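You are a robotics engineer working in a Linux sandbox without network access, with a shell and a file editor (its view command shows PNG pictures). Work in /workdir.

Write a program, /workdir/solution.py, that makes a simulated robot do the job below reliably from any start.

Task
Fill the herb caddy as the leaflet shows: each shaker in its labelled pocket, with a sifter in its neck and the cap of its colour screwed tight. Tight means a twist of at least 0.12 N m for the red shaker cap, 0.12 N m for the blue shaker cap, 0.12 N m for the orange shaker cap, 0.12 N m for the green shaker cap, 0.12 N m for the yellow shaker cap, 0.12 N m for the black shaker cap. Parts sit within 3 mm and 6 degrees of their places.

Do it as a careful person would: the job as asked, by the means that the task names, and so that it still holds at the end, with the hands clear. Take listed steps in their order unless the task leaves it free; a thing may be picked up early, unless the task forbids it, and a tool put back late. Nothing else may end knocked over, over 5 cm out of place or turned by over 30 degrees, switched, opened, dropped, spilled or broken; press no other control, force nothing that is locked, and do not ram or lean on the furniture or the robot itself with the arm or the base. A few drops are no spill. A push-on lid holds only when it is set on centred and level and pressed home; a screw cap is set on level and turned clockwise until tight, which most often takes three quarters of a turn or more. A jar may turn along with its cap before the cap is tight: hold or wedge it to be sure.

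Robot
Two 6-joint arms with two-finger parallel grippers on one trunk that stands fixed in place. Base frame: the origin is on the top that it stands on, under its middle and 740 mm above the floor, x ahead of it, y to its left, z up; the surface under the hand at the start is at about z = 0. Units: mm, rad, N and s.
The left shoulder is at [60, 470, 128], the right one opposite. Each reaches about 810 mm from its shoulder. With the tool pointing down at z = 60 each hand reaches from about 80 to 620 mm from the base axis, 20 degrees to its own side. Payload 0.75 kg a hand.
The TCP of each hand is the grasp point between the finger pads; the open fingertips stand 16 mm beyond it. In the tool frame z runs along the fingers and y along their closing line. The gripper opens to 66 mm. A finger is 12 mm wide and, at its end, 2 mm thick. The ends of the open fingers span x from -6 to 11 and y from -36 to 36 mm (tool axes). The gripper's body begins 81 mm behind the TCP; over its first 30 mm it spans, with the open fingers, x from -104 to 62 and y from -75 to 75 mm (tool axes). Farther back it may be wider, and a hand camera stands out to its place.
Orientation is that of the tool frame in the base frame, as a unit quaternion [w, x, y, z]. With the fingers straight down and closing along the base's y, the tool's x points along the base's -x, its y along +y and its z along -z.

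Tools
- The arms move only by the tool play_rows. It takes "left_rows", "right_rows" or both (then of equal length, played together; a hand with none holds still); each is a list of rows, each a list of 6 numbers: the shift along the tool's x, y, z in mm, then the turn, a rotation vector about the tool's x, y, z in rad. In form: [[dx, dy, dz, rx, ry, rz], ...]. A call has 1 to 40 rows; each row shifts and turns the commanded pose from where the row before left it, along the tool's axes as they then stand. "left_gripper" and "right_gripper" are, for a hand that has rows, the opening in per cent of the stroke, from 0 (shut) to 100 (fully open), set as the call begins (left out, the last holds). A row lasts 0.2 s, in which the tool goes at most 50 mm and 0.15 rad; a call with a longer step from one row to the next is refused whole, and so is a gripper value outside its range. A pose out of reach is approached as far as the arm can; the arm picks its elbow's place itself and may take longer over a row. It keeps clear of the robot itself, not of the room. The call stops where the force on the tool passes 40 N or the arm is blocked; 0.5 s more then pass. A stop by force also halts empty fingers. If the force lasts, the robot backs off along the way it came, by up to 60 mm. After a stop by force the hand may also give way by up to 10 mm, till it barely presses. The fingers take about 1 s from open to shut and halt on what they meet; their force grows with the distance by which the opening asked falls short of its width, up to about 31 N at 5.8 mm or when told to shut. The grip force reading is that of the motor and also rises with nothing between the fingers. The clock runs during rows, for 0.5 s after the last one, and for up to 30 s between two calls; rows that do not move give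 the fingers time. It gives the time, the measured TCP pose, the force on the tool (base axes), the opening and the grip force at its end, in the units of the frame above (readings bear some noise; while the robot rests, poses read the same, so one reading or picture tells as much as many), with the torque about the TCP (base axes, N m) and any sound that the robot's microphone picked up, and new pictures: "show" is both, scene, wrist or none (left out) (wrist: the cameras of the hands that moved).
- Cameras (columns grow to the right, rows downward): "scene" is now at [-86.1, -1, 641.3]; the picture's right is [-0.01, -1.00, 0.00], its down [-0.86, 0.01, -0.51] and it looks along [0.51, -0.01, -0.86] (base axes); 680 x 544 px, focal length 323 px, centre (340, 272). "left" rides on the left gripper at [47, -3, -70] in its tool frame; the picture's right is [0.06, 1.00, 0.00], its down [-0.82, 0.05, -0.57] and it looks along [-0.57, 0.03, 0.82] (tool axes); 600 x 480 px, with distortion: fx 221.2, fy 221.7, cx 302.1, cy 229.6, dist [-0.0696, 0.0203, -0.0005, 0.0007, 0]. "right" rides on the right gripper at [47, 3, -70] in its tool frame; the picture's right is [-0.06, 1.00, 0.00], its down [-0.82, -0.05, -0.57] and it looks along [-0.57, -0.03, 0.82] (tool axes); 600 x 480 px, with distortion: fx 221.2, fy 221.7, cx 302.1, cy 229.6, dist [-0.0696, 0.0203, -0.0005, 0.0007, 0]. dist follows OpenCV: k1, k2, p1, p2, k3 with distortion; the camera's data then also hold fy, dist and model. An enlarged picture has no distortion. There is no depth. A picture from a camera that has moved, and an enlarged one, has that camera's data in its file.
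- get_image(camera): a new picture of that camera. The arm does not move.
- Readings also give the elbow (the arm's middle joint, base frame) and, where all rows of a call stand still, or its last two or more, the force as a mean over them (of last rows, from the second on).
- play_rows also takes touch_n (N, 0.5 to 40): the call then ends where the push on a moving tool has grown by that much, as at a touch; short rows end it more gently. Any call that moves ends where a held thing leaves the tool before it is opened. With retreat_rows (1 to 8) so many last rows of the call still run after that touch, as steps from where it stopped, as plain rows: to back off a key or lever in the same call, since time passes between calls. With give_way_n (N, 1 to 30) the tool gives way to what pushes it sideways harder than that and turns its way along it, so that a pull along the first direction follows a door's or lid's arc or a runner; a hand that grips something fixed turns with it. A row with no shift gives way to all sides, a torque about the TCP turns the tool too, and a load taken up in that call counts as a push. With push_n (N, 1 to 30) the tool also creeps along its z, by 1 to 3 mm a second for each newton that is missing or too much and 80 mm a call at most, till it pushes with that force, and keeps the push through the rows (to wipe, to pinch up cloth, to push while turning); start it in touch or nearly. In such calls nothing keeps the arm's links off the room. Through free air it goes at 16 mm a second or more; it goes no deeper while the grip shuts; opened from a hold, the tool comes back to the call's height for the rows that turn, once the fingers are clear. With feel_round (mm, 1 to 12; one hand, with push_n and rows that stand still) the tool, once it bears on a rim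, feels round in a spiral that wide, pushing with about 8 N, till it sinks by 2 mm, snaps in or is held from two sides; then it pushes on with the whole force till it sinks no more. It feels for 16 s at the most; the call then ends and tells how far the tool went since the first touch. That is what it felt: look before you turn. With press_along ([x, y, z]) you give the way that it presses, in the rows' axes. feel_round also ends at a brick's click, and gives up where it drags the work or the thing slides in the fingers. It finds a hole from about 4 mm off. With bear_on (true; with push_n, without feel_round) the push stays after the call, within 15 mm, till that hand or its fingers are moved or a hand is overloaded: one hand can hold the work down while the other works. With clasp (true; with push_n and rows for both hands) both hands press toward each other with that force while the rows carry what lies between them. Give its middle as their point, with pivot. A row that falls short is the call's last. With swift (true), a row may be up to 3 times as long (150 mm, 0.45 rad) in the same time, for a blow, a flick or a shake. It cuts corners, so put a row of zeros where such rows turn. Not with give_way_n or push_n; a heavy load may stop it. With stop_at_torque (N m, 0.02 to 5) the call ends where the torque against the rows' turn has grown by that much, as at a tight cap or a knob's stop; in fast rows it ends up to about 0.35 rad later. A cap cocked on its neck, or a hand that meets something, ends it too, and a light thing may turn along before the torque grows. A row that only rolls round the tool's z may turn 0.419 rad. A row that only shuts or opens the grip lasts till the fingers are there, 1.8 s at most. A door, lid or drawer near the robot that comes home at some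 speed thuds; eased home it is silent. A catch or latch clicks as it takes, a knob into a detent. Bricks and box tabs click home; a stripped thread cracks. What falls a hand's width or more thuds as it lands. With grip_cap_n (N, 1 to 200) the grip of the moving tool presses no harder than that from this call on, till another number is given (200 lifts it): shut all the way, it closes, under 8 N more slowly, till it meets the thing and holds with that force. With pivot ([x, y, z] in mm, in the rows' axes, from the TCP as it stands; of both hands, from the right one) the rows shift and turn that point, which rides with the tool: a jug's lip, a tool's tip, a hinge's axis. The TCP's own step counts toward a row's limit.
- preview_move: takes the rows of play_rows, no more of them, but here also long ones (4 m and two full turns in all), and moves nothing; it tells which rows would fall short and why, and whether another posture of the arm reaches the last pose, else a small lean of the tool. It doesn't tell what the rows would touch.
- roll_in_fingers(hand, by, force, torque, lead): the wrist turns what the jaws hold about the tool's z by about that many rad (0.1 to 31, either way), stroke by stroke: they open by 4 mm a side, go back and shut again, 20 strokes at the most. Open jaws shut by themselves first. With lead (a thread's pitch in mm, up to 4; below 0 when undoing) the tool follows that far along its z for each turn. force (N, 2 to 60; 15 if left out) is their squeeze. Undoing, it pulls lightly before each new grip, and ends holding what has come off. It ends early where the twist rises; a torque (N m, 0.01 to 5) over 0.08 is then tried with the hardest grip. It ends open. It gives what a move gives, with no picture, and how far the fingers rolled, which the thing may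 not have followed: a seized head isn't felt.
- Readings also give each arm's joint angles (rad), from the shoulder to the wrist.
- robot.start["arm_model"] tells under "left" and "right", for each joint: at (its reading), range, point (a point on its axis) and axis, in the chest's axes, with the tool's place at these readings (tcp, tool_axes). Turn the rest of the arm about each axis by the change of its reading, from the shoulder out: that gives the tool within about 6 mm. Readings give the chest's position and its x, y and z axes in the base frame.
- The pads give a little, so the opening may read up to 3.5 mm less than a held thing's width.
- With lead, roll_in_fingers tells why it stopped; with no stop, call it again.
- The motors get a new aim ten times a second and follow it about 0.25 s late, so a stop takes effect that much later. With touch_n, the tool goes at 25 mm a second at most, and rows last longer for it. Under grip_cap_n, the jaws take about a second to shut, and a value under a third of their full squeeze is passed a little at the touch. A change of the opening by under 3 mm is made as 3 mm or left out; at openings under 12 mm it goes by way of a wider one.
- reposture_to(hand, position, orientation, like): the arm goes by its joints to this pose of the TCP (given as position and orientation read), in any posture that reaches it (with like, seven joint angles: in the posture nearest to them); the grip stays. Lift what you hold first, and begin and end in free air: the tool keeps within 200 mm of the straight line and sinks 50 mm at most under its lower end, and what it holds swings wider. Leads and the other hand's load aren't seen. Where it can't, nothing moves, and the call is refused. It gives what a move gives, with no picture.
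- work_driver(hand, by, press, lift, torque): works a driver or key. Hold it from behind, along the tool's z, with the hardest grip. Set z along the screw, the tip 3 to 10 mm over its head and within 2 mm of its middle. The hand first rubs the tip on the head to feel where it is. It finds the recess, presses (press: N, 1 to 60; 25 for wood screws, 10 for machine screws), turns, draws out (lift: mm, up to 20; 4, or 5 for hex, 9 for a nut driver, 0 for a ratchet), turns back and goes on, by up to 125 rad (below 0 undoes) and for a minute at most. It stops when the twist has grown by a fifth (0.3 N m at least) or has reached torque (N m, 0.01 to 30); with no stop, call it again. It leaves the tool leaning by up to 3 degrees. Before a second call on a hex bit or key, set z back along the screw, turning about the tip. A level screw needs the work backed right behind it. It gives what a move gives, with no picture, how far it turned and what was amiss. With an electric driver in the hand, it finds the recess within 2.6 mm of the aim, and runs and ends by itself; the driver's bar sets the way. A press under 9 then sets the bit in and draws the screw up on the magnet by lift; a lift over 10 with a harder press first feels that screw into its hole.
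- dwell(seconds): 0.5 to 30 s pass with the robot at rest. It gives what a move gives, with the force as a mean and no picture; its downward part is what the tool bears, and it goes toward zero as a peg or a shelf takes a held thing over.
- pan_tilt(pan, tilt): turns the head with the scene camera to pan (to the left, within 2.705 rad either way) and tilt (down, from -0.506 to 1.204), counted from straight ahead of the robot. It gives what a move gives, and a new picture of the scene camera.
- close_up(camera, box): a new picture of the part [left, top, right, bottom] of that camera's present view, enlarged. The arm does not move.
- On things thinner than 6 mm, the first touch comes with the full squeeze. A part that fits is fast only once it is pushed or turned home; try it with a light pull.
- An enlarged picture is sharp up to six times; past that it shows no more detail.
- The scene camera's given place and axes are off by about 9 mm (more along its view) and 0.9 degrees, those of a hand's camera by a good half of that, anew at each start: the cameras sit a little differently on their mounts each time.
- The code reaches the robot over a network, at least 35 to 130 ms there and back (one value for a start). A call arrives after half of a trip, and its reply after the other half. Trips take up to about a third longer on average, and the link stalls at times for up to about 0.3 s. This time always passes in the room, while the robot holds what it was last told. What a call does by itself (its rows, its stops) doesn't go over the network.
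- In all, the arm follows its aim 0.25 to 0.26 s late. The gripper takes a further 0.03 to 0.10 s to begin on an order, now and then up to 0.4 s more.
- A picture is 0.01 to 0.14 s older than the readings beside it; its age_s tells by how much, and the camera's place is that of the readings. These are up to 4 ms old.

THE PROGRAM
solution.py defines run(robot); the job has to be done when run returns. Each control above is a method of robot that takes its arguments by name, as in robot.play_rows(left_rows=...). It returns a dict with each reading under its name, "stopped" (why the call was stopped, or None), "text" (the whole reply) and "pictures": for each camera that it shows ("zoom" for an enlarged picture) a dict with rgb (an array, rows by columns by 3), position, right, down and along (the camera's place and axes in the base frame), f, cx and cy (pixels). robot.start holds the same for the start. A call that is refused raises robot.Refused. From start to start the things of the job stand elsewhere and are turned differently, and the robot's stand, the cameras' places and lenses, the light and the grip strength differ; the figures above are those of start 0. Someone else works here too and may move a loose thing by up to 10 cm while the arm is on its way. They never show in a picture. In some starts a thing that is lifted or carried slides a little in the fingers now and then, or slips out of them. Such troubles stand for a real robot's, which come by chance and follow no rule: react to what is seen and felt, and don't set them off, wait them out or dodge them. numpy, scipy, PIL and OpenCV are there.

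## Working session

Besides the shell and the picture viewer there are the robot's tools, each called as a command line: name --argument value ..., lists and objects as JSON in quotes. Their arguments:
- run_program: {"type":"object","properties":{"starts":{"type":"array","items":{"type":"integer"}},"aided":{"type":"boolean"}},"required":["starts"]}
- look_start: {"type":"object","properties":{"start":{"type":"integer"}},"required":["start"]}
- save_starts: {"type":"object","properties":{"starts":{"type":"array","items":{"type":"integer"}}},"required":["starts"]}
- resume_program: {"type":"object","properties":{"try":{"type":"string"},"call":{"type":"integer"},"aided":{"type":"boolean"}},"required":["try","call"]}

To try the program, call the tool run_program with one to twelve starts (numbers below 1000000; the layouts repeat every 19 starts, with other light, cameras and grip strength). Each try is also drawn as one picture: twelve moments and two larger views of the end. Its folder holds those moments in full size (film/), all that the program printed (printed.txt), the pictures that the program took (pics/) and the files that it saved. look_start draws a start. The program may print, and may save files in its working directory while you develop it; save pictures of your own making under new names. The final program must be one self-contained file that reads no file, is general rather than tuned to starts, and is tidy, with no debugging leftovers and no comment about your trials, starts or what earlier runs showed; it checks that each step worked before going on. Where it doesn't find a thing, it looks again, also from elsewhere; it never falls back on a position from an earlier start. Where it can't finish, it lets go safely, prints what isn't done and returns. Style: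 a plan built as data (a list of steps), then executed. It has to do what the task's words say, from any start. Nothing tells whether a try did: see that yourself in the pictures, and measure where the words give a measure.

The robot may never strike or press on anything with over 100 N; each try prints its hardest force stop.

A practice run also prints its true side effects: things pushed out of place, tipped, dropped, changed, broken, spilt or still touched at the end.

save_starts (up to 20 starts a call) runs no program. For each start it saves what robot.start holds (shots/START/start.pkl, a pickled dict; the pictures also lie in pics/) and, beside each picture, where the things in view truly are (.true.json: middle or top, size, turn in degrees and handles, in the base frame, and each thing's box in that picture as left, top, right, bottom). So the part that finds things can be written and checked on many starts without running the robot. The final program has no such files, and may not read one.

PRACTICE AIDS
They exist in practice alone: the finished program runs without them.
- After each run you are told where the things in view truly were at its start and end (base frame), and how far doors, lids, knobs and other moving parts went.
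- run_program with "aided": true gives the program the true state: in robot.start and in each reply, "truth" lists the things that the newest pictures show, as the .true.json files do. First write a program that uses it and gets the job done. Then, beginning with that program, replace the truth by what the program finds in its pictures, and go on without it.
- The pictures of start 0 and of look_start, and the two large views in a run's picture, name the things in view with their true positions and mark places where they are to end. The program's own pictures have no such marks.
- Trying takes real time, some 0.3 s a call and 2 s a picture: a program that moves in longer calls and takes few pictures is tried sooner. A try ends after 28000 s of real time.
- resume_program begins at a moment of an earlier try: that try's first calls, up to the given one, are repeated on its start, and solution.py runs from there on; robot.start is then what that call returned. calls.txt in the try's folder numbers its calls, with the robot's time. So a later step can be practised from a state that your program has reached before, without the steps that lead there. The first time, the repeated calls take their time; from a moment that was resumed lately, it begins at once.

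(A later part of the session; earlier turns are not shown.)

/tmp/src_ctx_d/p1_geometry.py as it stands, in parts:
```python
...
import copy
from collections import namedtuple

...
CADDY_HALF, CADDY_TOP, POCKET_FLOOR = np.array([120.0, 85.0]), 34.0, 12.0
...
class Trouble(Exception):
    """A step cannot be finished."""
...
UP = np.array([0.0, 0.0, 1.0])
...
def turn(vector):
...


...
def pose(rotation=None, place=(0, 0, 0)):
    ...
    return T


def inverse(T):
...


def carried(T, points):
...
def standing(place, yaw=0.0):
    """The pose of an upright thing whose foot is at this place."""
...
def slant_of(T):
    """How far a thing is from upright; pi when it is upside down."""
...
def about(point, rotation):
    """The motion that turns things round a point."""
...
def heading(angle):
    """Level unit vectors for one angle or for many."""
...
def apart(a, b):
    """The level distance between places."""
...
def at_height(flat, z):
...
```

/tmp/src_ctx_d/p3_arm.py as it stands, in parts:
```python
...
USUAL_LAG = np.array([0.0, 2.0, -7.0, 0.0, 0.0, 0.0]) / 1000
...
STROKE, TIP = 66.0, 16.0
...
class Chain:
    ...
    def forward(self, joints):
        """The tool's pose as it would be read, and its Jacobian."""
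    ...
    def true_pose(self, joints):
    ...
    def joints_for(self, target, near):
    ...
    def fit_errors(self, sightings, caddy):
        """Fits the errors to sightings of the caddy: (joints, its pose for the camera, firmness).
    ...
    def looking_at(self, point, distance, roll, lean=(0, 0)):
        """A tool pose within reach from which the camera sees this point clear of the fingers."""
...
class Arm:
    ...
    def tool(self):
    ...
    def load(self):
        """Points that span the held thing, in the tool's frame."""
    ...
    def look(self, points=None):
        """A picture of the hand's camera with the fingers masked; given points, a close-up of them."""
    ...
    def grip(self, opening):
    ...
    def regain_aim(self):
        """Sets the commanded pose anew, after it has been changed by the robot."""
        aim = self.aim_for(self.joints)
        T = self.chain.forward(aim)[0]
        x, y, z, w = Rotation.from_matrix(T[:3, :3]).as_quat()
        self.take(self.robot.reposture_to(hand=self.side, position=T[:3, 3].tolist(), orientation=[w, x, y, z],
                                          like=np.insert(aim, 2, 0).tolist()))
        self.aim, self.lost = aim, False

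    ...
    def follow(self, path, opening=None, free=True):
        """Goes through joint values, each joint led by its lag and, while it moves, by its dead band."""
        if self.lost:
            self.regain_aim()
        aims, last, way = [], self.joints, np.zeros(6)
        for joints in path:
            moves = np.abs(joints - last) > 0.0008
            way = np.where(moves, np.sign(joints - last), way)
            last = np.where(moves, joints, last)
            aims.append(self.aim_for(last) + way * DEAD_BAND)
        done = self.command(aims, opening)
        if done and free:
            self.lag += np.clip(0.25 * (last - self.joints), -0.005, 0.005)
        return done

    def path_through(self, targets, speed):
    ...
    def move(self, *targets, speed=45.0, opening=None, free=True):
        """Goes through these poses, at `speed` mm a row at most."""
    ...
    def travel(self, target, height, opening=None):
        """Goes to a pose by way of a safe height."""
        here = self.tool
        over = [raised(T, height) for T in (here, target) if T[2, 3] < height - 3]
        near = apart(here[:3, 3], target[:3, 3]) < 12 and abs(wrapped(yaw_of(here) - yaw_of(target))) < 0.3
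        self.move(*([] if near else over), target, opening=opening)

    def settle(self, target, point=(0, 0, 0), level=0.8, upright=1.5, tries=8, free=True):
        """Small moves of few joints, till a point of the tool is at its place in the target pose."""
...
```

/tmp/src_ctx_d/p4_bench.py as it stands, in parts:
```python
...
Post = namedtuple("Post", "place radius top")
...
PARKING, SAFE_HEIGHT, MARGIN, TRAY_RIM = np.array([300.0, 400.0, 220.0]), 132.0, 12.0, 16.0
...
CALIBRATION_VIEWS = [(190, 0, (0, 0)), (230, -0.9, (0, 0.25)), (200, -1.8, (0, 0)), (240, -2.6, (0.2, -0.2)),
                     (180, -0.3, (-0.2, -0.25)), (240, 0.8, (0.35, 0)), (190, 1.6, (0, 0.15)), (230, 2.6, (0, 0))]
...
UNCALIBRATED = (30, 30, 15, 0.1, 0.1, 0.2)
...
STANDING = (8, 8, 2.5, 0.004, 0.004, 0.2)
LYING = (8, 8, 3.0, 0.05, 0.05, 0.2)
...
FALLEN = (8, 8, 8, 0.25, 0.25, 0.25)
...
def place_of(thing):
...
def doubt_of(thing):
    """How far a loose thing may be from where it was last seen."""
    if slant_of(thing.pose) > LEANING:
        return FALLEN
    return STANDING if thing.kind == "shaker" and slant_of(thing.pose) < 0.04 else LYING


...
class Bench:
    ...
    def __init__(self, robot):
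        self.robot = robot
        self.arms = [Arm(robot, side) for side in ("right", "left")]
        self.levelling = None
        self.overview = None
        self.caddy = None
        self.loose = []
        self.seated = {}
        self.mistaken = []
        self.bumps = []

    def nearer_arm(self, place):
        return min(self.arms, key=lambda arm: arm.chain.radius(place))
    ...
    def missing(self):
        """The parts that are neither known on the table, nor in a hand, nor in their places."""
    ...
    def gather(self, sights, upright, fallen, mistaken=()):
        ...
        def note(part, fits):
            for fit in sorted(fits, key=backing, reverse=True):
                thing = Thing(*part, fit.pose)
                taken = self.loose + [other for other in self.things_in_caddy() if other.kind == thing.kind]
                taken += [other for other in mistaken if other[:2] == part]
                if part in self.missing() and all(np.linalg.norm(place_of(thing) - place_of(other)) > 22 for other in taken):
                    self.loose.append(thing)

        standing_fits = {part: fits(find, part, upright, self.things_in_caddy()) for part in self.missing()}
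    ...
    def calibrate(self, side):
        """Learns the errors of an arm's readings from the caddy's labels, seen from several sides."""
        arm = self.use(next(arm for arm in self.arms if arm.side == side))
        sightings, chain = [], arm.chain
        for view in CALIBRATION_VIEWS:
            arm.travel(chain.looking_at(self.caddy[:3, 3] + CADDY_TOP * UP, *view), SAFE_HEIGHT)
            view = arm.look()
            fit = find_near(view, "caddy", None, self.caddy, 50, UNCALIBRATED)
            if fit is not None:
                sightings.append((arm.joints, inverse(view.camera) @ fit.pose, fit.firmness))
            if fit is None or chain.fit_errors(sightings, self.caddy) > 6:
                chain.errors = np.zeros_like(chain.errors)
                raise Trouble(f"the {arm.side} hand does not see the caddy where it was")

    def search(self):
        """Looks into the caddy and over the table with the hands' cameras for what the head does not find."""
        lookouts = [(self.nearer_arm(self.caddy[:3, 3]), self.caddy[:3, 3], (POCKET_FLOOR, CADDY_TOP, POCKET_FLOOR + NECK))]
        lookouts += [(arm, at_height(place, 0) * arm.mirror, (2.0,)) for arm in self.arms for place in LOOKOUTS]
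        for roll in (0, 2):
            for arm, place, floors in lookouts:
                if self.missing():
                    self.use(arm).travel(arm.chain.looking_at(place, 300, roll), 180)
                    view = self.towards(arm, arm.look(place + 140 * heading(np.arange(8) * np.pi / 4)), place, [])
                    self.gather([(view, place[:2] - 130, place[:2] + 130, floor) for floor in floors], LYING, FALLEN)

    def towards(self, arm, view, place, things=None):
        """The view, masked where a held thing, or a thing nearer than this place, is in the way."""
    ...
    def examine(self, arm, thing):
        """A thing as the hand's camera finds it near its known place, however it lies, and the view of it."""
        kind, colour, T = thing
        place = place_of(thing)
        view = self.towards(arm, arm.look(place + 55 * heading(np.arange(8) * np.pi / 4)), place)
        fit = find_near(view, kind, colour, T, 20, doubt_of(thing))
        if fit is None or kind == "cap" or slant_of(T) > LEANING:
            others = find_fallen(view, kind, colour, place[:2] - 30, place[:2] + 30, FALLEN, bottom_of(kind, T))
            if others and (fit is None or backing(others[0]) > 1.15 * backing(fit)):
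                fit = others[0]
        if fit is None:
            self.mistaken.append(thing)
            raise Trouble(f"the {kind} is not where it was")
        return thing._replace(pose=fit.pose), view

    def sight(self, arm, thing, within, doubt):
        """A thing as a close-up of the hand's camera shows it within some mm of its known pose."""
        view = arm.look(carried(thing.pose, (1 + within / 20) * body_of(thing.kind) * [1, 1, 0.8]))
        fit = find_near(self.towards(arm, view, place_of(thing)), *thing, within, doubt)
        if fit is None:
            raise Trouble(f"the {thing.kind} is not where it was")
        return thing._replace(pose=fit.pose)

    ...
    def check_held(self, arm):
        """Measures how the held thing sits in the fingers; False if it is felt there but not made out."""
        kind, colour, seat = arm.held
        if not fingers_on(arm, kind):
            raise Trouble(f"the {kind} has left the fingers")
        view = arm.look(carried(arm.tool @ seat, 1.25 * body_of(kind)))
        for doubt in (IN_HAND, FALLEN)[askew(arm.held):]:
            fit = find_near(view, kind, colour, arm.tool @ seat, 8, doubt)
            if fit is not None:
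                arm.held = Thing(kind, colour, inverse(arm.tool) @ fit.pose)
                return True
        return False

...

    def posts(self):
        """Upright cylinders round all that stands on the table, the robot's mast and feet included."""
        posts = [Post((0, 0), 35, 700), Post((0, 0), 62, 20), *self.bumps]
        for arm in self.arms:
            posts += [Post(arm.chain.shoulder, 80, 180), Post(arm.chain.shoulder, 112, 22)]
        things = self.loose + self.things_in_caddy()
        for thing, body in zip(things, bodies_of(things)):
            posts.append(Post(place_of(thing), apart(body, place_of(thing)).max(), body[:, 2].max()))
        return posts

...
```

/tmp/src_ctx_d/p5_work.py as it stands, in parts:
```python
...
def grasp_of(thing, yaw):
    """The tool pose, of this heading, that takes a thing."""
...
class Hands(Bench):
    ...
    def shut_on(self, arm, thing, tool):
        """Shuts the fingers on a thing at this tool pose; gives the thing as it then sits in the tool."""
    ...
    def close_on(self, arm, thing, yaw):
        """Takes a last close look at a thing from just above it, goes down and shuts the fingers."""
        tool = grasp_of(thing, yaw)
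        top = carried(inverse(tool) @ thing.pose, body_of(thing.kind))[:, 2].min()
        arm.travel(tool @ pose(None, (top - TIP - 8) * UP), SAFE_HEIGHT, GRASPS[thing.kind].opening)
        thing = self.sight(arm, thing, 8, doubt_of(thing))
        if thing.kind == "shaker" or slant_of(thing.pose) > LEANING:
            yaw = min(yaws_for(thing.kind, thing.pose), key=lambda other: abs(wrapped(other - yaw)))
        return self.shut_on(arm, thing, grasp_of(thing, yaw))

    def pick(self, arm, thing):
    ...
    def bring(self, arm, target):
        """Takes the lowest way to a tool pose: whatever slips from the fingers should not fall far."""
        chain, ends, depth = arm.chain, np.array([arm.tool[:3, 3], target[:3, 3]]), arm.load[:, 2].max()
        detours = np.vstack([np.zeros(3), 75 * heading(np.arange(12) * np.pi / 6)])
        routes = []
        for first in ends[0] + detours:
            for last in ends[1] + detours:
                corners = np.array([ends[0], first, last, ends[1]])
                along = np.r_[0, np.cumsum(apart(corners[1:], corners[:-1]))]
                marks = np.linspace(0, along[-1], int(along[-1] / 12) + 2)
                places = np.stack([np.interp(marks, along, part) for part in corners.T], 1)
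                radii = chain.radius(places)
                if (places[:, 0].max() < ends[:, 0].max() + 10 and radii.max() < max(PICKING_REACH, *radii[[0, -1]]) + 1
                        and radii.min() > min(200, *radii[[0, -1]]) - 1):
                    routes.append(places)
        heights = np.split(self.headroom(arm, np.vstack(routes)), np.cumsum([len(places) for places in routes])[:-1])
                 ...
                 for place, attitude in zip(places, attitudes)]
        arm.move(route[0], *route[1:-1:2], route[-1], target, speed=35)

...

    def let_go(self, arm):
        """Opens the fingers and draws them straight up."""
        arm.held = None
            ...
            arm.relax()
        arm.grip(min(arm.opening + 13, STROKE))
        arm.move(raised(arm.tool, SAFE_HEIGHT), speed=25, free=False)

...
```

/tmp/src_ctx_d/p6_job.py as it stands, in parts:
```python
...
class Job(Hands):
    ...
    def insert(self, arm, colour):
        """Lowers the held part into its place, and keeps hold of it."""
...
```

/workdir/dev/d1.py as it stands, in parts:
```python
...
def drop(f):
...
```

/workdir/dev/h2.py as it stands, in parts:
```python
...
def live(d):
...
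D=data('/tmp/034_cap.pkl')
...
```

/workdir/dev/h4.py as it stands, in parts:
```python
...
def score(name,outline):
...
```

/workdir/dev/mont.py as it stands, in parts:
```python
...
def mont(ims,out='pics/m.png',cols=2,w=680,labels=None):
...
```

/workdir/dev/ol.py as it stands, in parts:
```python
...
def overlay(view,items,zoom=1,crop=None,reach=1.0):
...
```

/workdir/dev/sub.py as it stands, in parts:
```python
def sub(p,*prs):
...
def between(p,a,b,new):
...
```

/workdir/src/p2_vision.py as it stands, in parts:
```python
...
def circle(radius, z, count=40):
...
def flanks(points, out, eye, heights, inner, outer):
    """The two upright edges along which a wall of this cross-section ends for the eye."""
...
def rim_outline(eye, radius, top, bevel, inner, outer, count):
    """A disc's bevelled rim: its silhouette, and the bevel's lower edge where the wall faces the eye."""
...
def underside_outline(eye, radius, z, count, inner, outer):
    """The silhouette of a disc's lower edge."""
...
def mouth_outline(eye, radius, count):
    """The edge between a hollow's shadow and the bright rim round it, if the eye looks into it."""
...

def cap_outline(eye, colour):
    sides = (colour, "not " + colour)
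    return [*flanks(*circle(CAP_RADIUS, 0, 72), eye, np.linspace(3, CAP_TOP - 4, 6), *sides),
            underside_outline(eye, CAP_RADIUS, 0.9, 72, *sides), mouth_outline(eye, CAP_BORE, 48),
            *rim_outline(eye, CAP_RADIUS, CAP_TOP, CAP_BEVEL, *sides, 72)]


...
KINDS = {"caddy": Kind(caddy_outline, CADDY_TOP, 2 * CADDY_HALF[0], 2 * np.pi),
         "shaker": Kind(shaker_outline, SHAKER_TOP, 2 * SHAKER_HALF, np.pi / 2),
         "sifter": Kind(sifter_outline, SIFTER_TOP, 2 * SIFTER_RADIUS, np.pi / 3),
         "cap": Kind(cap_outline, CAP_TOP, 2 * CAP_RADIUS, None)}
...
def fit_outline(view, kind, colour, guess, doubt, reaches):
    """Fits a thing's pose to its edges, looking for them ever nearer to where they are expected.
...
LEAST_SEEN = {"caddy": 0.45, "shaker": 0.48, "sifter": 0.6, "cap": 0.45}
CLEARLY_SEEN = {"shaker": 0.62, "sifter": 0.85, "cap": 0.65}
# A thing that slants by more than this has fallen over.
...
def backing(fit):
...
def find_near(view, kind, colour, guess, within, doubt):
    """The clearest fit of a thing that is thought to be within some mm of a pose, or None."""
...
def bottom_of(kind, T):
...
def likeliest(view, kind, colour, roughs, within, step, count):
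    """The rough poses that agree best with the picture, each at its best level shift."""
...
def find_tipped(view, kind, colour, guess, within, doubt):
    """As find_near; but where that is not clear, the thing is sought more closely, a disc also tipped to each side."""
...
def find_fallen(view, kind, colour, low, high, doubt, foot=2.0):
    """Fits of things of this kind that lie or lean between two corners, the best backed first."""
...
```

```bash
cd /workdir && cat > /tmp/ed2.py <<'E'
import sys; sys.path.insert(0,'/workdir/dev')
from sub import *
between('src/p2_vision.py','def find_tipped','def right_way_round','''def find_tipped(view, kind, colour, guess, within, doubt):
    """As find_near; but where that is not clear, it tries shifts of the guess, then also tips a disc to each side."""
    tips = np.vstack([slant * heading(np.arange(8) * np.pi / 4) for slant in (0.17, 0.34, 0.51)])
    tipped = [guess @ about(KINDS[kind].top / 2 * UP, turn(tip)) for tip in tips]
    best = find_near(view, kind, colour, guess, within, doubt)
    for roughs, leeway in [([guess], doubt), (tipped, (3, 3, 3, 0.1, 0.1, 0.15))][:1 if kind == "shaker" else 2]:
        if best is None or best.seen < CLEARLY_SEEN[kind]:
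            fit = max((fit_outline(view, kind, colour, rough, leeway, (2.5, 2, 1.5, 1.2, 1, 0.8))
                       for rough in likeliest(view, kind, colour, roughs, within, min(within / 6, 2), 8)), key=backing)
            if fit.seen >= CLEARLY_SEEN[kind] and backing(fit) > (20 if best is None else 1.3 * backing(best)):
                best = fit
    return best


''')
E
python3 /tmp/ed2.py && cd dev && cat > h7.py <<'E'
from h2 import *
ims=[];lab=[]
for d in D:
    if d['name'] in('100:641','103:396','107:412','100:405'):
        v=live(d); G=d['guess']; c=d['colour']
        for f in (find_near(v,'cap',c,G,20,STANDING),find_tipped(v,'cap',c,G,20,STANDING)):
            print(d['name'],f.seen,f.count,np.degrees(slant_of(f.pose)),f.pose[:3,3])
            ims.append(overlay(v,[('cap',c,f.pose)],crop=1.4)); lab.append(d['name'])
mont(ims,cols=4,w=400,labels=lab)
E
python3 h7.py
```

```text
100:405 0.797752808988764 71 0.03760835288009975 [325.7  247.3    4.92]
100:405 0.797752808988764 71 0.03760835288009975 [325.7  247.3    4.92]
100:641 0.45454545454545453 40 0.12987292624252839 [325.41 318.98   4.53]
100:641 0.8651685393258427 77 0.20662578877981297 [324.92 319.18   6.4 ]
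103:396 0.5957446808510638 56 0.09526599672908363 [326.8  248.75   0.52]
103:396 0.9420289855072463 65 8.820627178508916 [328.26 249.27   3.79]
107:412 0.8131868131868132 74 0.08156827655105818 [375.29 204.48   5.15]
107:412 0.8131868131868132 74 0.08156827655105818 [375.29 204.48   5.15]Traceback (most recent call last):
  File "/workdir/dev/h7.py", line 9, in <module>
    mont(ims,cols=4,w=400,labels=lab)
    ~~~~^^^^^^^^^^^^^^^^^^^^^^^^^^^^^
  File "/workdir/dev/mont.py", line 12, in mont
    Image.fromarray(np.vstack([np.hstack(T[i:i+cols]) for i in range(0,len(T),cols)])).save(out)
    ~~~~~~~~~~~~~~~~~~~~~~~~~~~~~~~~~~~~~~~~~~~~~~~~~~~~~~~~~~~~~~~~~~~~~~~~~~~~~~~~~~~~~~~^^^^^
    fp = builtins.open(filename, "w+b")
FileNotFoundError: [Errno 2] No such file or directory: 'pics/m.png'
```

```bash
cd /workdir && python3 dev/h7.py >/dev/null && echo ok
```

```text
ok
```

View /workdir/pics/m.png

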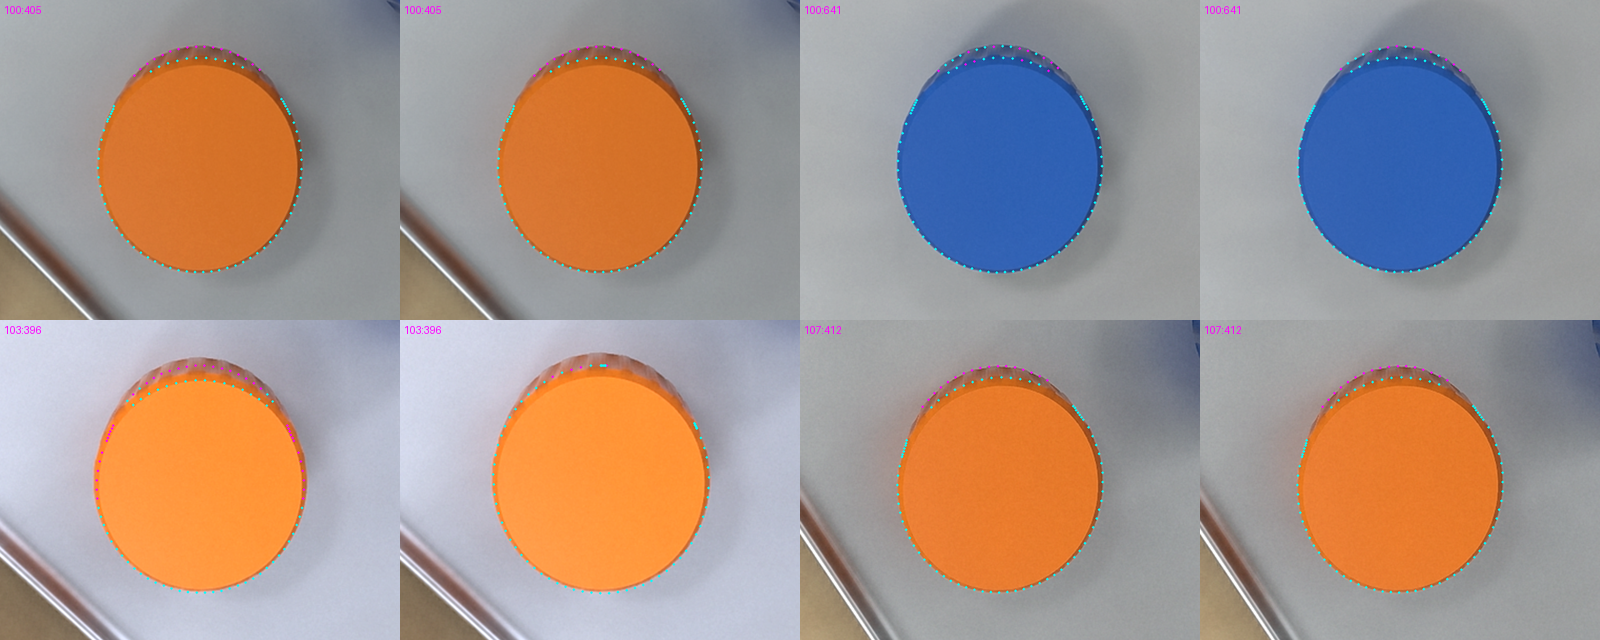

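```bash
cd /workdir && cat > dev/h5.py <<'E'
from h4 import *
def mk(inner):
    def outline(eye,colour):
        sides = (colour, "not " + colour)
        return [*flanks(*circle(CAP_RADIUS, 0, 72), eye, np.linspace(3, CAP_TOP - 4, 6), *sides),
            underside_outline(eye, CAP_RADIUS, 0.9, 72, inner(eye,colour),sides[1]), mouth_outline(eye, CAP_BORE, 48),
            *rim_outline(eye, CAP_RADIUS, CAP_TOP, CAP_BEVEL, *sides, 72)]
    return outline
import h4
def ex():
    out=[]
    for d in D:
        if d['type']=='examine':
            f=find_near(live(d),'cap',d['colour'],d['guess'],20,STANDING)
            if f: out.append(f.seen)
    print('   examine',len(out),np.percentile(out,(0,5,10,25,50)))
if __name__=='__main__':
    score('col ',mk(lambda e,c:c)); ex()
    score('any ',mk(lambda e,c:'any')); ex()
    score('steep',mk(lambda e,c:'any' if e[2]>1.7*np.hypot(*e[:2]) else c)); ex()
E
time python3 dev/h5.py
```

```text
col  | 55 s[0.75 0.88] tw[0.15 0.45 1.22] sh[0.27 1.1 ] z[0.48 4.75] | 115 s[0.61 0.81] tw[-1.77  0.44  3.08] sh[0.66 2.42] | 69 s[0.7  0.86] tw[-0.01  0.49  1.19] sh[0.53 2.13]
   examine 57 [0.45 0.78 0.8  0.82 0.87]
any  | 56 s[0.87 0.96] tw[0.02 0.34 0.74] sh[0.27 1.3 ] z[0.61 4.85] | 115 s[0.65 0.92] tw[-3.   -0.56  2.47] sh[1.63 5.55] | 68 s[0.8  0.91] tw[-0.3   0.26  1.14] sh[0.46 2.22]
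   examine 56 [0.89 0.96 0.97 0.99 1.  ]
steep | 56 s[0.86 0.96] tw[0.02 0.34 0.81] sh[0.25 1.18] z[0.59 4.85] | 115 s[0.67 0.92] tw[-3.   -0.55  2.47] sh[1.59 5.55] | 68 s[0.8  0.91] tw[-0.3   0.26  1.14] sh[0.46 2.22]
   examine 56 [0.89 0.96 0.97 0.99 1.  ]
real	0m34.615s
user	0m56.123s
sys	0m2.836s
```

```bash
cd /workdir && cat > dev/h8.py <<'E'
from h5 import *
I=[i for i,d in enumerate(D) if d['type']=='held']
R={}
for name,inner in(('col',lambda e,c:c),('any',lambda e,c:'any')):
    ol.KINDS['cap']=ol.KINDS['cap']._replace(outline=mk(inner)); R[name]=[job(i) for i in I]
df=np.array([b[2][:3,3]-a[2][:3,3] for a,b in zip(R['col'],R['any']) if a and b])
print(np.percentile(df,(2,10,50,90,98),axis=0))
for n in R:
    print(n,np.percentile([r[2][:3,3] for r in R[n] if r],(5,25,50,75,95),axis=0).T, np.percentile([np.degrees(r[2][:2,2]) for r in R[n] if r],(5,25,50,75,95),axis=0).T,sep='\n')
J=[k for k in range(len(I)) if R['col'][k] and R['any'][k]]
J=sorted(J,key=lambda k:-np.linalg.norm(R['col'][k][2][:2,3]-R['any'][k][2][:2,3]))[:16:2]
mont([overlay(live(D[I[k]]),[('cap',D[I[k]]['colour'],R['any'][k][0].pose)],crop=1.15) for k in J],cols=4,w=400,labels=[D[I[k]]['name'] for k in J])
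E
time python3 dev/h8.py
```

```text
[[-3.08 -0.15 -1.19]
 [-0.95 -0.1  -0.42]
 [-0.06  0.    0.05]
 [ 0.29  0.1   0.83]
 [ 0.78  0.16  3.29]]
col
[[ -2.13  -0.98  -0.13   0.97   2.18]
 [ -0.99  -0.35   0.09   0.5    1.41]
 [-23.62 -21.7  -20.5  -19.76 -18.29]]
[[-4.23 -1.51 -0.02  0.64  2.21]
 [-1.08 -0.39 -0.09  0.26  0.91]]
any
[[ -2.41  -1.1   -0.3    0.61   1.7 ]
 [ -0.87  -0.32   0.05   0.46   1.44]
 [-22.6  -21.68 -20.21 -19.73 -18.19]]
[[-4.77 -1.13 -0.05  0.81  2.06]
 [-1.02 -0.33 -0.02  0.35  1.11]]
real	0m18.485s
user	0m17.689s
sys	0m0.996s
```

View /workdir/pics/m.png

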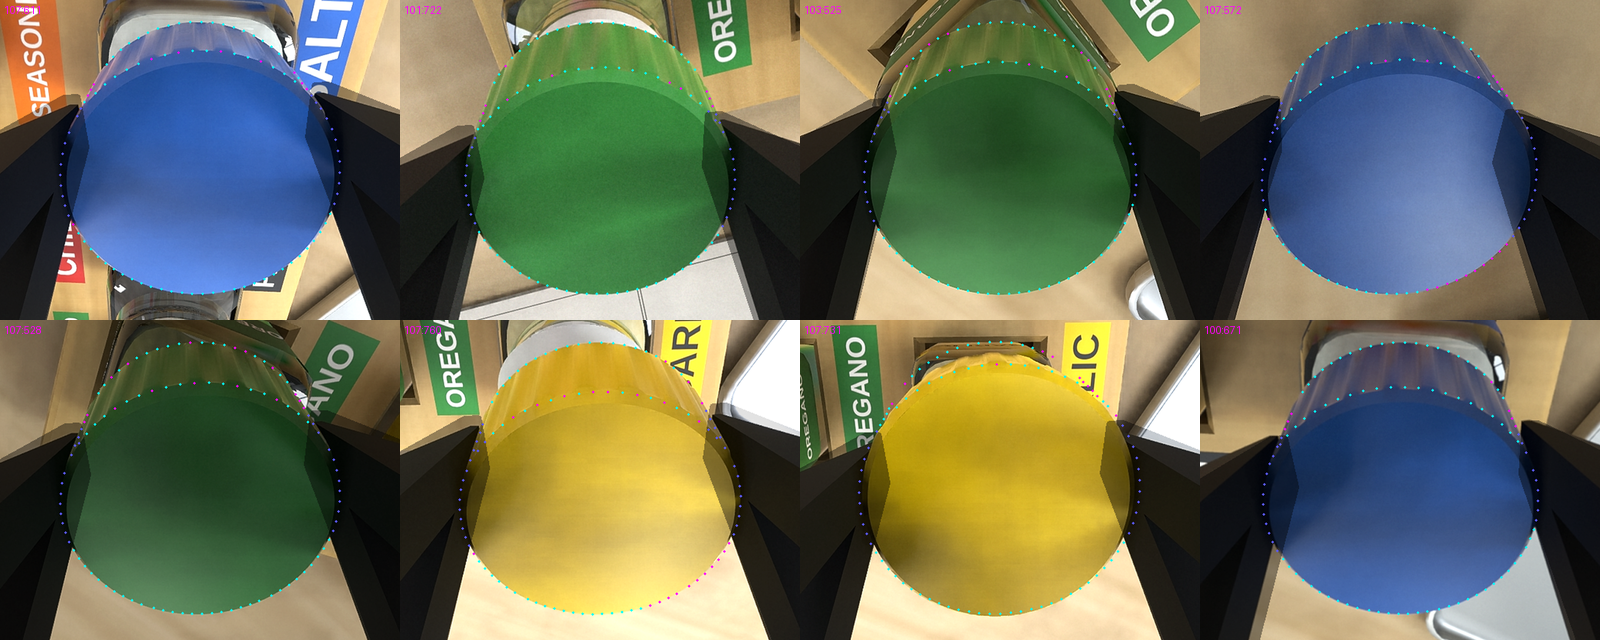

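```bash
cd /workdir && cat > /tmp/ed3.py <<'E'
import sys; sys.path.insert(0,'/workdir/dev')
from sub import *
sub('src/p2_vision.py','''def cap_outline(eye, colour):
''','''def cap_outline(eye, colour):
    """At its foot a cap's wall mirrors what it stands on, so any colour will do there."""
''','underside_outline(eye, CAP_RADIUS, 0.9, 72, *sides)','underside_outline(eye, CAP_RADIUS, 0.9, 72, "any", sides[1])',
'"cap": 0.65}','"cap": 0.8}','1.3 * backing(best)','1.1 * backing(best)')
E
python3 /tmp/ed3.py; cat > dev/h9.py <<'E'
from h2 import *
from multiprocessing import Pool
def job(i):
    d=D[i]; v=live(d); G=d['guess']; typ=d['type']; c=d['colour']
    if typ=='held':
        seat=inverse(d['tool'])@G; G=d['tool']@pose(DOWN,seat[:3,3]*[1,0,1])
    a=(v,'cap',c,G,20 if typ=='examine' else 8,IN_HAND if typ=='held' else STANDING)
    f=find_near(*a); g=find_tipped(*a); base=d['tool']@pose(DOWN) if typ=='held' else np.eye(4)
    s=lambda x:'None' if x is None else 's%.2f b%.0f %s sl%s'%(x.seen,backing(x),(inverse(base)@x.pose)[:3,3].round(1),np.degrees((inverse(base)@x.pose)[:2,2]).round(0))
    if f is None or f.seen<.8: return '%s %s %s | %s | %s'%(d['name'],typ,c,s(f),'=' if g is f or f and g.seen==f.seen else s(g)), overlay(v,[('cap',c,g.pose if g else G)],crop=1.2)
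if __name__=='__main__':
    R=[r for r in Pool(2).map(job,range(len(D))) if r]
    for r in R: print(r[0])
    R=[r for r in R if r[0].endswith('=') or r[0].endswith('None')]
    mont([r[1] for r in R][:15],cols=5,w=340,labels=[r[0][:16] for r in R][:15])
E
time python3 dev/h9.py
```

```text
100:440 held orange | s0.76 b46 [ -2.4  -1.  -20. ] sl[-2.  0.] | s0.95 b69 [ -2.5  -1.3 -19.8] sl[10.  1.]
100:614 confirm green | s0.55 b29 [309.6 110.9  83.4] sl[-0.  0.] | s0.86 b72 [307.9 112.1  78.7] sl[-1.  0.]
100:721 held black | s0.79 b49 [ -0.3  -1.  -22.2] sl[-0.  0.] | s0.86 b59 [ -0.8  -0.9 -21.3] sl[-1.  1.]
100:728 confirm black | s0.79 b64 [267.7  10.3  80.3] sl[0. 0.] | s0.83 b70 [267.6   9.1  78.2] sl[-0.  0.]
100:800 held yellow | s0.77 b46 [ -1.8  -0.3 -22.2] sl[ 1. -0.] | =
101:471 held orange | s0.64 b31 [ -0.4   0.1 -21. ] sl[ 2. -1.] | =
101:574 held red | s0.77 b45 [ -4.5   2.  -15.7] sl[-1. -1.] | s0.99 b66 [  0.7   1.  -20.1] sl[-10.   1.]
101:661 held green | s0.72 b38 [  0.6   1.2 -19.9] sl[-1.  0.] | s1.00 b52 [  5.2   0.7 -19.6] sl[-24.   2.]
101:680 held green | s0.64 b32 [  0.8   1.3 -19.9] sl[-2. -0.] | s0.98 b49 [  4.4  -0.4 -18.8] sl[-23.   7.]
101:692 held green | s0.65 b31 [  0.7   1.3 -19.6] sl[-1.  1.] | s1.00 b51 [  5.4   2.9 -18.5] sl[-26.  -6.]
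101:760 held green | s0.65 b33 [  1.3   1.2 -23.6] sl[1. 0.] | s1.00 b53 [  3.1  -0.2 -22.2] sl[-18.   6.]
101:918 held black | s0.75 b44 [  2.3   0.2 -19.9] sl[-2. -1.] | s0.82 b52 [  1.9   0.3 -19.1] sl[-3. -1.]
102:616 examine black | None | s0.99 b94 [ 335.9 -316.1    6.1] sl[ 0. -1.]
102:825 examine black | None | =
103:405 held orange | s0.58 b26 [ -0.7   1.2 -20.5] sl[-1.  1.] | =
103:416 held orange | s0.61 b27 [ -1.3   0.5 -17.5] sl[-0.  1.] | =
103:651 confirm black | s0.78 b61 [335.7  51.7  78.9] sl[ 0. -0.] | s0.84 b68 [334.2  52.4  77. ] sl[ 3. -1.]
107:572 held blue | s0.78 b46 [ -0.2   0.5 -20. ] sl[1. 0.] | =
107:590 held blue | s0.56 b25 [  1.5  -0.6 -24.7] sl[ 1. -0.] | s0.96 b70 [ -1.2   0.  -21.7] sl[15. -1.]
107:601 held blue | s0.78 b46 [  1.3  -0.1 -22.1] sl[3. 0.] | s0.95 b68 [  0.8  -0.1 -21.7] sl[ 6. -1.]
107:695 confirm black | None | =
107:706 held yellow | s0.79 b47 [ -1.   -0.2 -20.2] sl[ 1. -1.] | =
107:760 held yellow | s0.71 b37 [  1.5  -0.1 -18.5] sl[ 2. -1.] | =
110:380 held orange | s0.78 b45 [  0.2  -0.2 -19.2] sl[ 1. -1.] | s0.82 b50 [  0.2  -0.3 -19.1] sl[ 1. -0.]
110:397 held orange | s0.77 b45 [ -1.1   0.4 -22. ] sl[ 1. -1.] | =
110:682 confirm black | s0.74 b54 [319.4 -32.6  77.5] sl[0. 0.] | s0.84 b65 [319.2 -33.9  76.4] sl[-0.  3.]
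110:753 held yellow | s0.75 b42 [ -0.5  -0.4 -20.6] sl[ 0. -1.] | =
real	0m20.588s
user	0m37.532s
sys	0m1.043s
```

```bash
cd /workdir && cat > /tmp/ed4.py <<'E'
import sys; sys.path.insert(0,'/workdir/dev')
from sub import *
# arm
sub('src/p3_arm.py',
'''            self.lag += np.clip(0.25 * (last - self.joints), -0.005, 0.005)
''','''            self.lag += np.clip(0.25 * (last - self.joints), -0.005, 0.005)
            self.lag = np.clip(self.lag, USUAL_LAG - 0.014, USUAL_LAG + 0.014)
''',
'''        self.move(*([] if near else over), target, opening=opening)
''','''        if not near:
            self.regain_aim()
        self.move(*([] if near else over), target, opening=opening)

    def hinged(self, joints, rise):
        """These joints, with the shoulder alone turned so that the tool rises by some mm."""
        return joints + np.eye(6)[1] * rise / self.chain.forward(joints)[1][2, 1]

    def over(self, target, rise):
        """The pose from which a dip of this depth leads to the target."""
        return self.chain.true_pose(self.hinged(self.chain.joints_for(target, self.joints), rise))

    def dip(self, depth):
        """Lowers the tool by the shoulder alone: with the other joints at rest it keeps its line best."""
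        self.follow([self.hinged(self.joints, -depth * share) for share in (0.5, 1)], free=False)
''',
'''        """Sets the commanded pose anew, after it has been changed by the robot."""''',
'''        """Sets the commanded pose anew, since it drifts over many rows and the robot changes it at a stop."""''')
sub('src/p5_work.py',
'''        arm.move(route[0], *route[1:-1:2]''','''        arm.regain_aim()
        arm.move(route[0], *route[1:-1:2]''',
'''        return self.shut_on(arm, thing, grasp_of(thing, yaw))
''','''        tool = grasp_of(thing, yaw)
        miss = carried(inverse(tool), arm.tool[:3, 3])
        if np.hypot(*miss[:2]) > 2.5:
            arm.settle(tool @ pose(None, miss[2] * UP), level=1.5, upright=2.5, tries=3)
        return self.shut_on(arm, thing, tool)
''',
'''    def let_go(self, arm):
        """Opens the fingers and draws them straight up."""''','''    def let_go(self, arm, by=13):
        """Opens the fingers and draws them straight up."""''',
'arm.grip(min(arm.opening + 13, STROKE))','arm.grip(min(arm.opening + by, STROKE))')
# bench
sub('src/p4_bench.py',
'''    return STANDING if thing.kind == "shaker" and slant_of(thing.pose) < 0.04 else LYING''',
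'''    return STANDING if slant_of(thing.pose) < 0.04 else LYING''',
'''        fit = find_near(view, kind, colour, T, 20, doubt_of(thing))
        if fit is None or kind == "cap" or slant_of(T) > LEANING:
            others = find_fallen(view, kind, colour, place[:2] - 30, place[:2] + 30, FALLEN, bottom_of(kind, T))
''','''        fit = find_tipped(view, kind, colour, T, 20, doubt_of(thing))
        if fit is None or slant_of(T) > LEANING or kind == "cap" and fit.seen < 0.9:
            others = find_fallen(view, kind, colour, place[:2] - 30, place[:2] + 30, FALLEN, bottom_of(kind, T))
''',
'''        fit = find_near(self.towards(arm, view, place_of(thing)), *thing, within, doubt)''',
'''        fit = find_tipped(self.towards(arm, view, place_of(thing)), *thing, within, doubt)''',
'''            fit = find_near(view, kind, colour, arm.tool @ seat, 8, doubt)''',
'''            fit = find_tipped(view, kind, colour, arm.tool @ seat, 8, doubt)''',
'''                if part in self.missing() and all(np.linalg.norm(place_of(thing) - place_of(other)) > 22 for other in taken):
                    self.loose.append(thing)
''','''                if (part in self.missing() and all(apart(place_of(thing), post.place) > post.radius for post in self.own_posts())
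                        and all(np.linalg.norm(place_of(thing) - place_of(other)) > 22 for other in taken)):
                    self.loose.append(thing)
''',
'''    def posts(self):
        """Upright cylinders round all that stands on the table, the robot's mast and feet included."""
        posts = [Post((0, 0), 35, 700), Post((0, 0), 62, 20), *self.bumps]
        for arm in self.arms:
            posts += [Post(arm.chain.shoulder, 80, 180), Post(arm.chain.shoulder, 112, 22)]
''','''    def own_posts(self):
        """Upright cylinders round the robot's mast and the feet of its arms."""
        feet = [Post(arm.chain.shoulder, *size) for arm in self.arms for size in ((80, 180), (112, 22))]
        return [Post((0, 0), 35, 700), Post((0, 0), 62, 20), *feet]

    def posts(self):
        """Upright cylinders round all that stands on the table."""
        posts = self.own_posts() + self.bumps
''')
between('src/p4_bench.py','        sightings, chain = [], arm.chain','    def search','''        chain, sightings, missed = arm.chain, [], 0
        for view in list(self.calibration_views):
            arm.travel(chain.looking_at(self.caddy[:3, 3] + CADDY_TOP * UP, *view), SAFE_HEIGHT)
            view, errors = arm.look(), chain.errors
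            fit = find_near(view, "caddy", None, self.caddy, 50, UNCALIBRATED)
            sighting = fit and (arm.joints, inverse(view.camera) @ fit.pose, fit.firmness)
            if fit and chain.fit_errors([*sightings, sighting], self.caddy) < 6:
                sightings.append(sighting)
            else:
                chain.errors, missed = errors, missed + 1
            if missed > 2:
                chain.errors = np.zeros_like(errors)
                self.calibration_views.rotate(-2)
                raise Trouble(f"the {arm.side} hand does not see the caddy where it was")

''')
sub('src/p4_bench.py','        self.bumps = []\n','        self.bumps = []\n        self.calibration_views = deque(CALIBRATION_VIEWS)\n')
sub('src/p1_geometry.py','from collections import namedtuple','from collections import deque, namedtuple')
E
python3 /tmp/ed4.py; grep -n "inverted\|upside" -r src | head; ls dev | tr '\n' ' '
```

```text
src/p1_geometry.py:107:    """How far a thing is from upright; pi when it is upside down."""
a1.py a2.py a3.py a4.py a5.py a6.py a7.py a8.py build.sh cal.pkl d1.py d2.py d3.py d4.py d5.py d6.py e1.py e10.py e11.py e12.py e13.py e14.py e2.py e3.py e4.py e5.py e6.py e7.py e8.py e9.py f1.py f2.py full.py fv.py g1.py g2.py g3.py g4.py g5.py g6.py h1.py h2.py h3.py h4.py h5.py h6.py h7.py h8.py h9.py head.py j1.py j2.py j3.py j4.py j5.py j6.py jl.py k1.py mont.py ol.py rep.py s1.py sub.py sum.sh t1.py t10.py t11.py t12.py t13.py t14.py t15.py t16.py t2.py t3.py t4.py t5.py t6.py t7.py t8.py t9.py v0.py x0.py 
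```

```bash
cd /workdir && for f in d3 d5 d6 e14; do echo "#### $f"; cat dev/$f.py; done | cut -c1-260
```

```text
#### d3
from d1 import *
COL={'garlic':'yellow','oregano':'green','chilli':'red','seasoning':'orange','salt':'blue','pepper':'black'}
FREE=(8,8,8,.25,.25,.25)
def job(f):
    d=drop(f); t=d['truth']; c=COL[t['name'].split()[0]]; p=d['place']; out=[]; ims=[]
    for k,v in enumerate(d['views']):
        t0=time.time(); fs=find_fallen(v,'shaker',c,p[:2]-40,p[:2]+40,FREE)
        if not fs: out.append('NONE'); ims.append(im(v)); continue
        T=T2=fs[0].pose
        out.append('%s sl%3.0f hd%4.0f s%.2f n%3d %s'%(np.round(middle_of('shaker',T)-p).astype(int),np.degrees(slant_of(T)),np.degrees(bearing(T[:3,2])),fs[0].seen,fs[0].count,'' if T2 is T else 'FLIP'))
        ims.append(overlay(v,[('shaker',c,T)],crop=1.3))
    return f[9:-4]+' %s %d %.1fs| '%(c[:3],t['tilt'],time.time()-t0)+' | '.join(out),ims
if __name__=='__main__':
    from multiprocessing import Pool
    fs=[f for f in sorted(glob.glob('runs/030_*/drop_[0-9]*.pkl')) if pickle.load(open(f,'rb'))['truth']['name'].endswith('shaker')]
    R=Pool(2).map(job,fs); [print(r[0]) for r in R]
    
    mont([r[1][int(sys.argv[1])] for r in R],cols=5,w=380,labels=[r[0][:16] for r in R])
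#### d5
from d1 import *
COL={'garlic':'yellow','oregano':'green','chilli':'red','seasoning':'orange','salt':'blue','pepper':'black'}
FREE=(8,8,8,.25,.25,.25)
def job(f):
    d=drop(f); t=d['truth']; kind='cap' if 'cap' in t['name'] else 'sifter'; c=t['name'].split()[0] if kind=='cap' else None; p=d['place']; out=[]; ims=[]
    for k,v in enumerate(d['views']):
        t0=time.time(); fs=find_fallen(v,kind,c,p[:2]-30,p[:2]+30,FREE)
        u=find(v,kind,c,p[:2]-20,p[:2]+20,LYING); u='u%.2f/%d'%u[0][1:3] if u else ''
        if not fs: out.append('NONE'+u); ims.append(im(v)); continue
        T=fs[0].pose
        out.append('%s sl%3.0f s%.2f/%d %s'%(np.round(middle_of(kind,T)-p).astype(int),np.degrees(slant_of(T)),fs[0].seen,fs[0].count,u))
        ims.append(overlay(v,[(kind,c,T)],crop=1.3))
    return f[14:-4]+' %s %d %.1fs| '%(c or kind,t['tilt'],time.time()-t0)+' | '.join(out),ims
if __name__=='__main__':
    from multiprocessing import Pool
    fs=[f for f in sorted(glob.glob('runs/030_*/drop_[0-9]*.pkl')) if not pickle.load(open(f,'rb'))['truth']['name'].endswith('shaker')]
    R=Pool(2).map(job,fs)
    for r in R: print(r[0])
    mont([r[1][int(sys.argv[1])] for r in R],cols=4,w=440,labels=[r[0][:22] for r in R])
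#### d6
from d1 import *
COL={'garlic':'yellow','oregano':'green','chilli':'red','seasoning':'orange','salt':'blue','pepper':'black'}
def job(f):
    d=drop(f); out=[]; W=d['caddy']@inverse(standing((*d['true_caddy']['centre'][:2],0),np.radians(d['true_caddy']['yaw'])))
    cad=[carried(d['caddy'],body_of('caddy'))]
    for t in d['truth']:
        if not('shaker' in t['name'] or 'sifter' in t['name']) or t['tilt']<=8: continue
        kind='cap' if 'cap' in t['name'] else 'sifter' if 'sifter' in t['name'] else 'shaker'
        c=None if kind=='sifter' else t['name'].split()[0] if kind=='cap' else COL[t['name'].split()[0]]
        p=carried(W,t['centre']); t0=time.time()
        fs=sorted([x for v,z in zip(d['views'][1:],ZONES) for x in find_fallen(v,kind,c,*z,(8,8,8,.1,.1,.1))],key=backing,reverse=True)
        us=sorted([x for v,z in zip(d['views'][1:],ZONES) for x in find(v,kind,c,*z,FROM_AFAR)],key=clarity,reverse=True)
        def show(fs,n):
            o=[];seen=[]
            for x in fs:
                m=middle_of(kind,x.pose)
                if all(apart(m,s)>25 for s in seen): seen.append(m); o.append('%s sl%.0f s%.2f/%d'%(np.round(m-p).astype(int),np.degrees(slant_of(x.pose)),x.seen,x.count))
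            return '; '.join(o[:n])
        if kind=='sifter': us=[u for u in us if apart(u.pose[:3,3],p)<30]
        out.append('%s %s %s %s t%d %.0fs| %s | UP %s'%(f[14:16],kind,c,p.astype(int)[:2],t['tilt'],time.time()-t0,show(fs,2 if kind!='sifter' else 4),show(us,1)))
    return '\n'.join(out)
from multiprocessing import Pool
for r in Pool(2).map(job,sorted(glob.glob('runs/030_*/drop_scene.pkl'))): print(r)
d=drop('runs/030_start1/drop_01.pkl'); p=d['place']
for v in d['views']:
    for dbt in (STANDING,(8,8,4,.15,.15,.2)):
        fs=find(v,'shaker','green',p[:2]-25,p[:2]+25,dbt); print([('%s sl%.0f s%.2f/%d'%(np.round(middle_of('shaker',x.pose)-p).astype(int),np.degrees(slant_of(x.pose)),x.seen,x.count)) for x in fs[:1]],end=' ')
    print()
#### e14
def upset(job,n_jars,n_caps,n_sifters):
    seed=int(abs(job.caddy[0,3]*100))%100000; rng=np.random.default_rng(seed)
    jars=[t for t in job.loose if t.kind=='shaker']; caps=[t for t in job.loose if t.kind=='cap']; sif=[t for t in job.loose if t.kind=='sifter' and job.reach_to(t.pose[:3,3])>200]
    todo=[jars[i] for i in rng.permutation(len(jars))[:n_jars]]+[caps[i] for i in rng.permutation(len(caps))[:n_caps]]+[sif[i] for i in rng.permutation(len(sif))[:n_sifters]]
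    used=[]
    for th in todo:
        arm=job.nearer_arm(th.pose[:3,3])
        try:
            job.pick(arm,th)
            for k in range(400):
                p=np.array([rng.uniform(200,440),rng.uniform(60,330)*arm.mirror[1],0])
                if 260<arm.chain.radius(p)<480 and job.caddy_gap(p)>25 and all(apart(p,u)>85 for u in used) and all(apart(p,t.pose[:3,3])>55 for t in job.loose): break
            used.append(p)
            az=bearing(p-arm.chain.shoulder); tilt=(rng.uniform(.55,.7) if th.kind=='shaker' else rng.uniform(1.1,1.35))*rng.choice([-1,1])
            z=(100 if th.kind=='shaker' else 120)
            T=arm.chain.from_polar([az,arm.chain.radius(p),z,tilt,0,rng.uniform(-2,2)])
            arm.move(raised(arm.tool,170)); arm.move(raised(T,190),T); arm.held=None; arm.grip(66); arm.move(raised(T,190)); arm.move(pointing_down(at_height(p,190),az))
            print('dropped',th.kind,th.colour,p,'tilt',tilt)
        except Trouble as t:
            print('trouble',t); job.let_go(arm)
def odd(job):
    truth={}
    for z in ZONES:
        job.scene(z)
        for t in ROBOT.truth or []: truth[t['name'],tuple(t['centre'])]=t
    print('TRUTH',[(t['name'],t['centre'],t['tilt']) for t in truth.values() if ('shaker' in t['name'] or 'sifter' in t['name']) and t['tilt']>5])
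def run(robot):
    robot=begin(robot); job=Job(robot); go(job,0,4)
    upset(job,2,2,2); job.survey(); odd(job); job.search(); dump_state(job,'state_up'); print('CALL',robot.n)
    right_all(job)
def right_all(job):
    for th in [t for t in job.loose if slant_of(t.pose)>.1 or t.kind=='cap']:
        if not any(th is t for t in job.loose): continue
        arm=job.use(job.nearer_arm(place_of(th))); print('RIGHT',th.kind,th.colour,place_of(th),deg(slant_of(th.pose)))
        try:
            if slant_of(th.pose)<.1:
                arm.travel(raised(grasp_of(th,job.best_yaw(arm,th)),SAFE_HEIGHT),SAFE_HEIGHT,56); job.forget(th); th=job.examine(arm,th)[0]; job.loose.append(th)
                if slant_of(th.pose)<.3: continue
            job.pick(arm,th); t=job.set_down(arm,[arm])
        except Trouble as t:
            print('TROUBLE',t)
            for a in job.arms: job.let_go(a)
    for a in job.arms: job.park(a)
    odd(job)
```

```bash
cd /workdir && cat > dev/d7.py <<'E'
from d1 import *
def job(f):
    d=drop(f); t=d['truth']; kind='cap' if 'cap' in t['name'] else 'sifter'; c=t['name'].split()[0] if kind=='cap' else None; p=d['place']; out=[]; ims=[]
    for k,v in enumerate(d['views']):
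        fs=find_fallen(v,kind,c,p[:2]-30,p[:2]+30,FALLEN)
        u=find_tipped(v,kind,c,standing(at_height(p,2)),20,STANDING); u='u sl%.0f %.2f/%d'%(np.degrees(slant_of(u.pose)),*u[1:3]) if u else ''
        out.append(('sl%3.0f s%.2f/%d '%(np.degrees(slant_of(fs[0].pose)),fs[0].seen,fs[0].count) if fs else 'NONE ')+u)
    return f[14:-4]+' %s %d | '%(c or kind,t['tilt'])+' | '.join(out)
if __name__=='__main__':
    from multiprocessing import Pool
    fs=[f for f in sorted(glob.glob('runs/030_*/drop_[0-9]*.pkl')) if not pickle.load(open(f,'rb'))['truth']['name'].endswith('shaker')]
    for r in Pool(2).map(job,fs): print(r)
E
time python3 dev/d7.py
```

```text
0/drop_02 sifter 180 | sl179 s0.84/118  | sl180 s0.92/127  | sl179 s0.87/122 u sl26 0.90/89 | sl179 s0.90/125 u sl25 0.85/85
1/drop_04 blue 89 | sl 90 s0.92/119  | sl 90 s0.93/121  | sl 92 s0.67/76  | sl 92 s0.77/88 
10/drop_03 sifter 180 | sl179 s0.79/110  | sl179 s0.81/112  | sl180 s0.81/115  | sl179 s0.81/116 
5/drop_03 sifter 10 | sl 10 s0.98/92 u sl0 0.83/80 | sl 16 s0.99/98 u sl0 0.94/90 | sl 11 s0.97/97 u sl0 0.70/69 | sl 10 s1.00/100 u sl0 0.91/89
7/drop_02 sifter 180 | sl180 s0.85/115 u sl34 0.86/85 | sl180 s0.85/117 u sl5 0.85/85 | NONE  | NONE 
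7/drop_05 sifter 22 | sl 21 s0.97/98 u sl20 0.98/99 | sl 23 s0.96/97 u sl20 0.98/98 | sl 25 s0.95/89 u sl22 0.97/92 | sl 24 s0.96/94 u sl23 0.94/92
7/drop_06 orange 180 | sl178 s0.94/117 u sl0 0.95/90 | sl179 s0.94/116 u sl0 0.96/91 | sl178 s0.90/111 u sl0 0.86/82 | sl179 s0.96/119 u sl0 0.99/94
8/drop_01 sifter 133 | sl129 s0.73/59  | sl132 s0.82/71  | sl 38 s0.60/61  | sl133 s0.84/69 
8/drop_03 sifter 180 | sl179 s0.88/121 u sl34 0.91/91 | sl180 s0.84/115  | sl179 s0.91/127 u sl33 0.90/89 | sl180 s0.88/123 u sl33 0.87/87
8/drop_05 orange 158 | sl158 s0.84/107 u sl0 0.56/52 | sl158 s0.95/122 u sl23 0.95/104 | sl157 s0.86/110  | sl158 s0.95/121 u sl28 0.94/102
real	1m16.209s
user	2m14.588s
sys	0m0.392s
```

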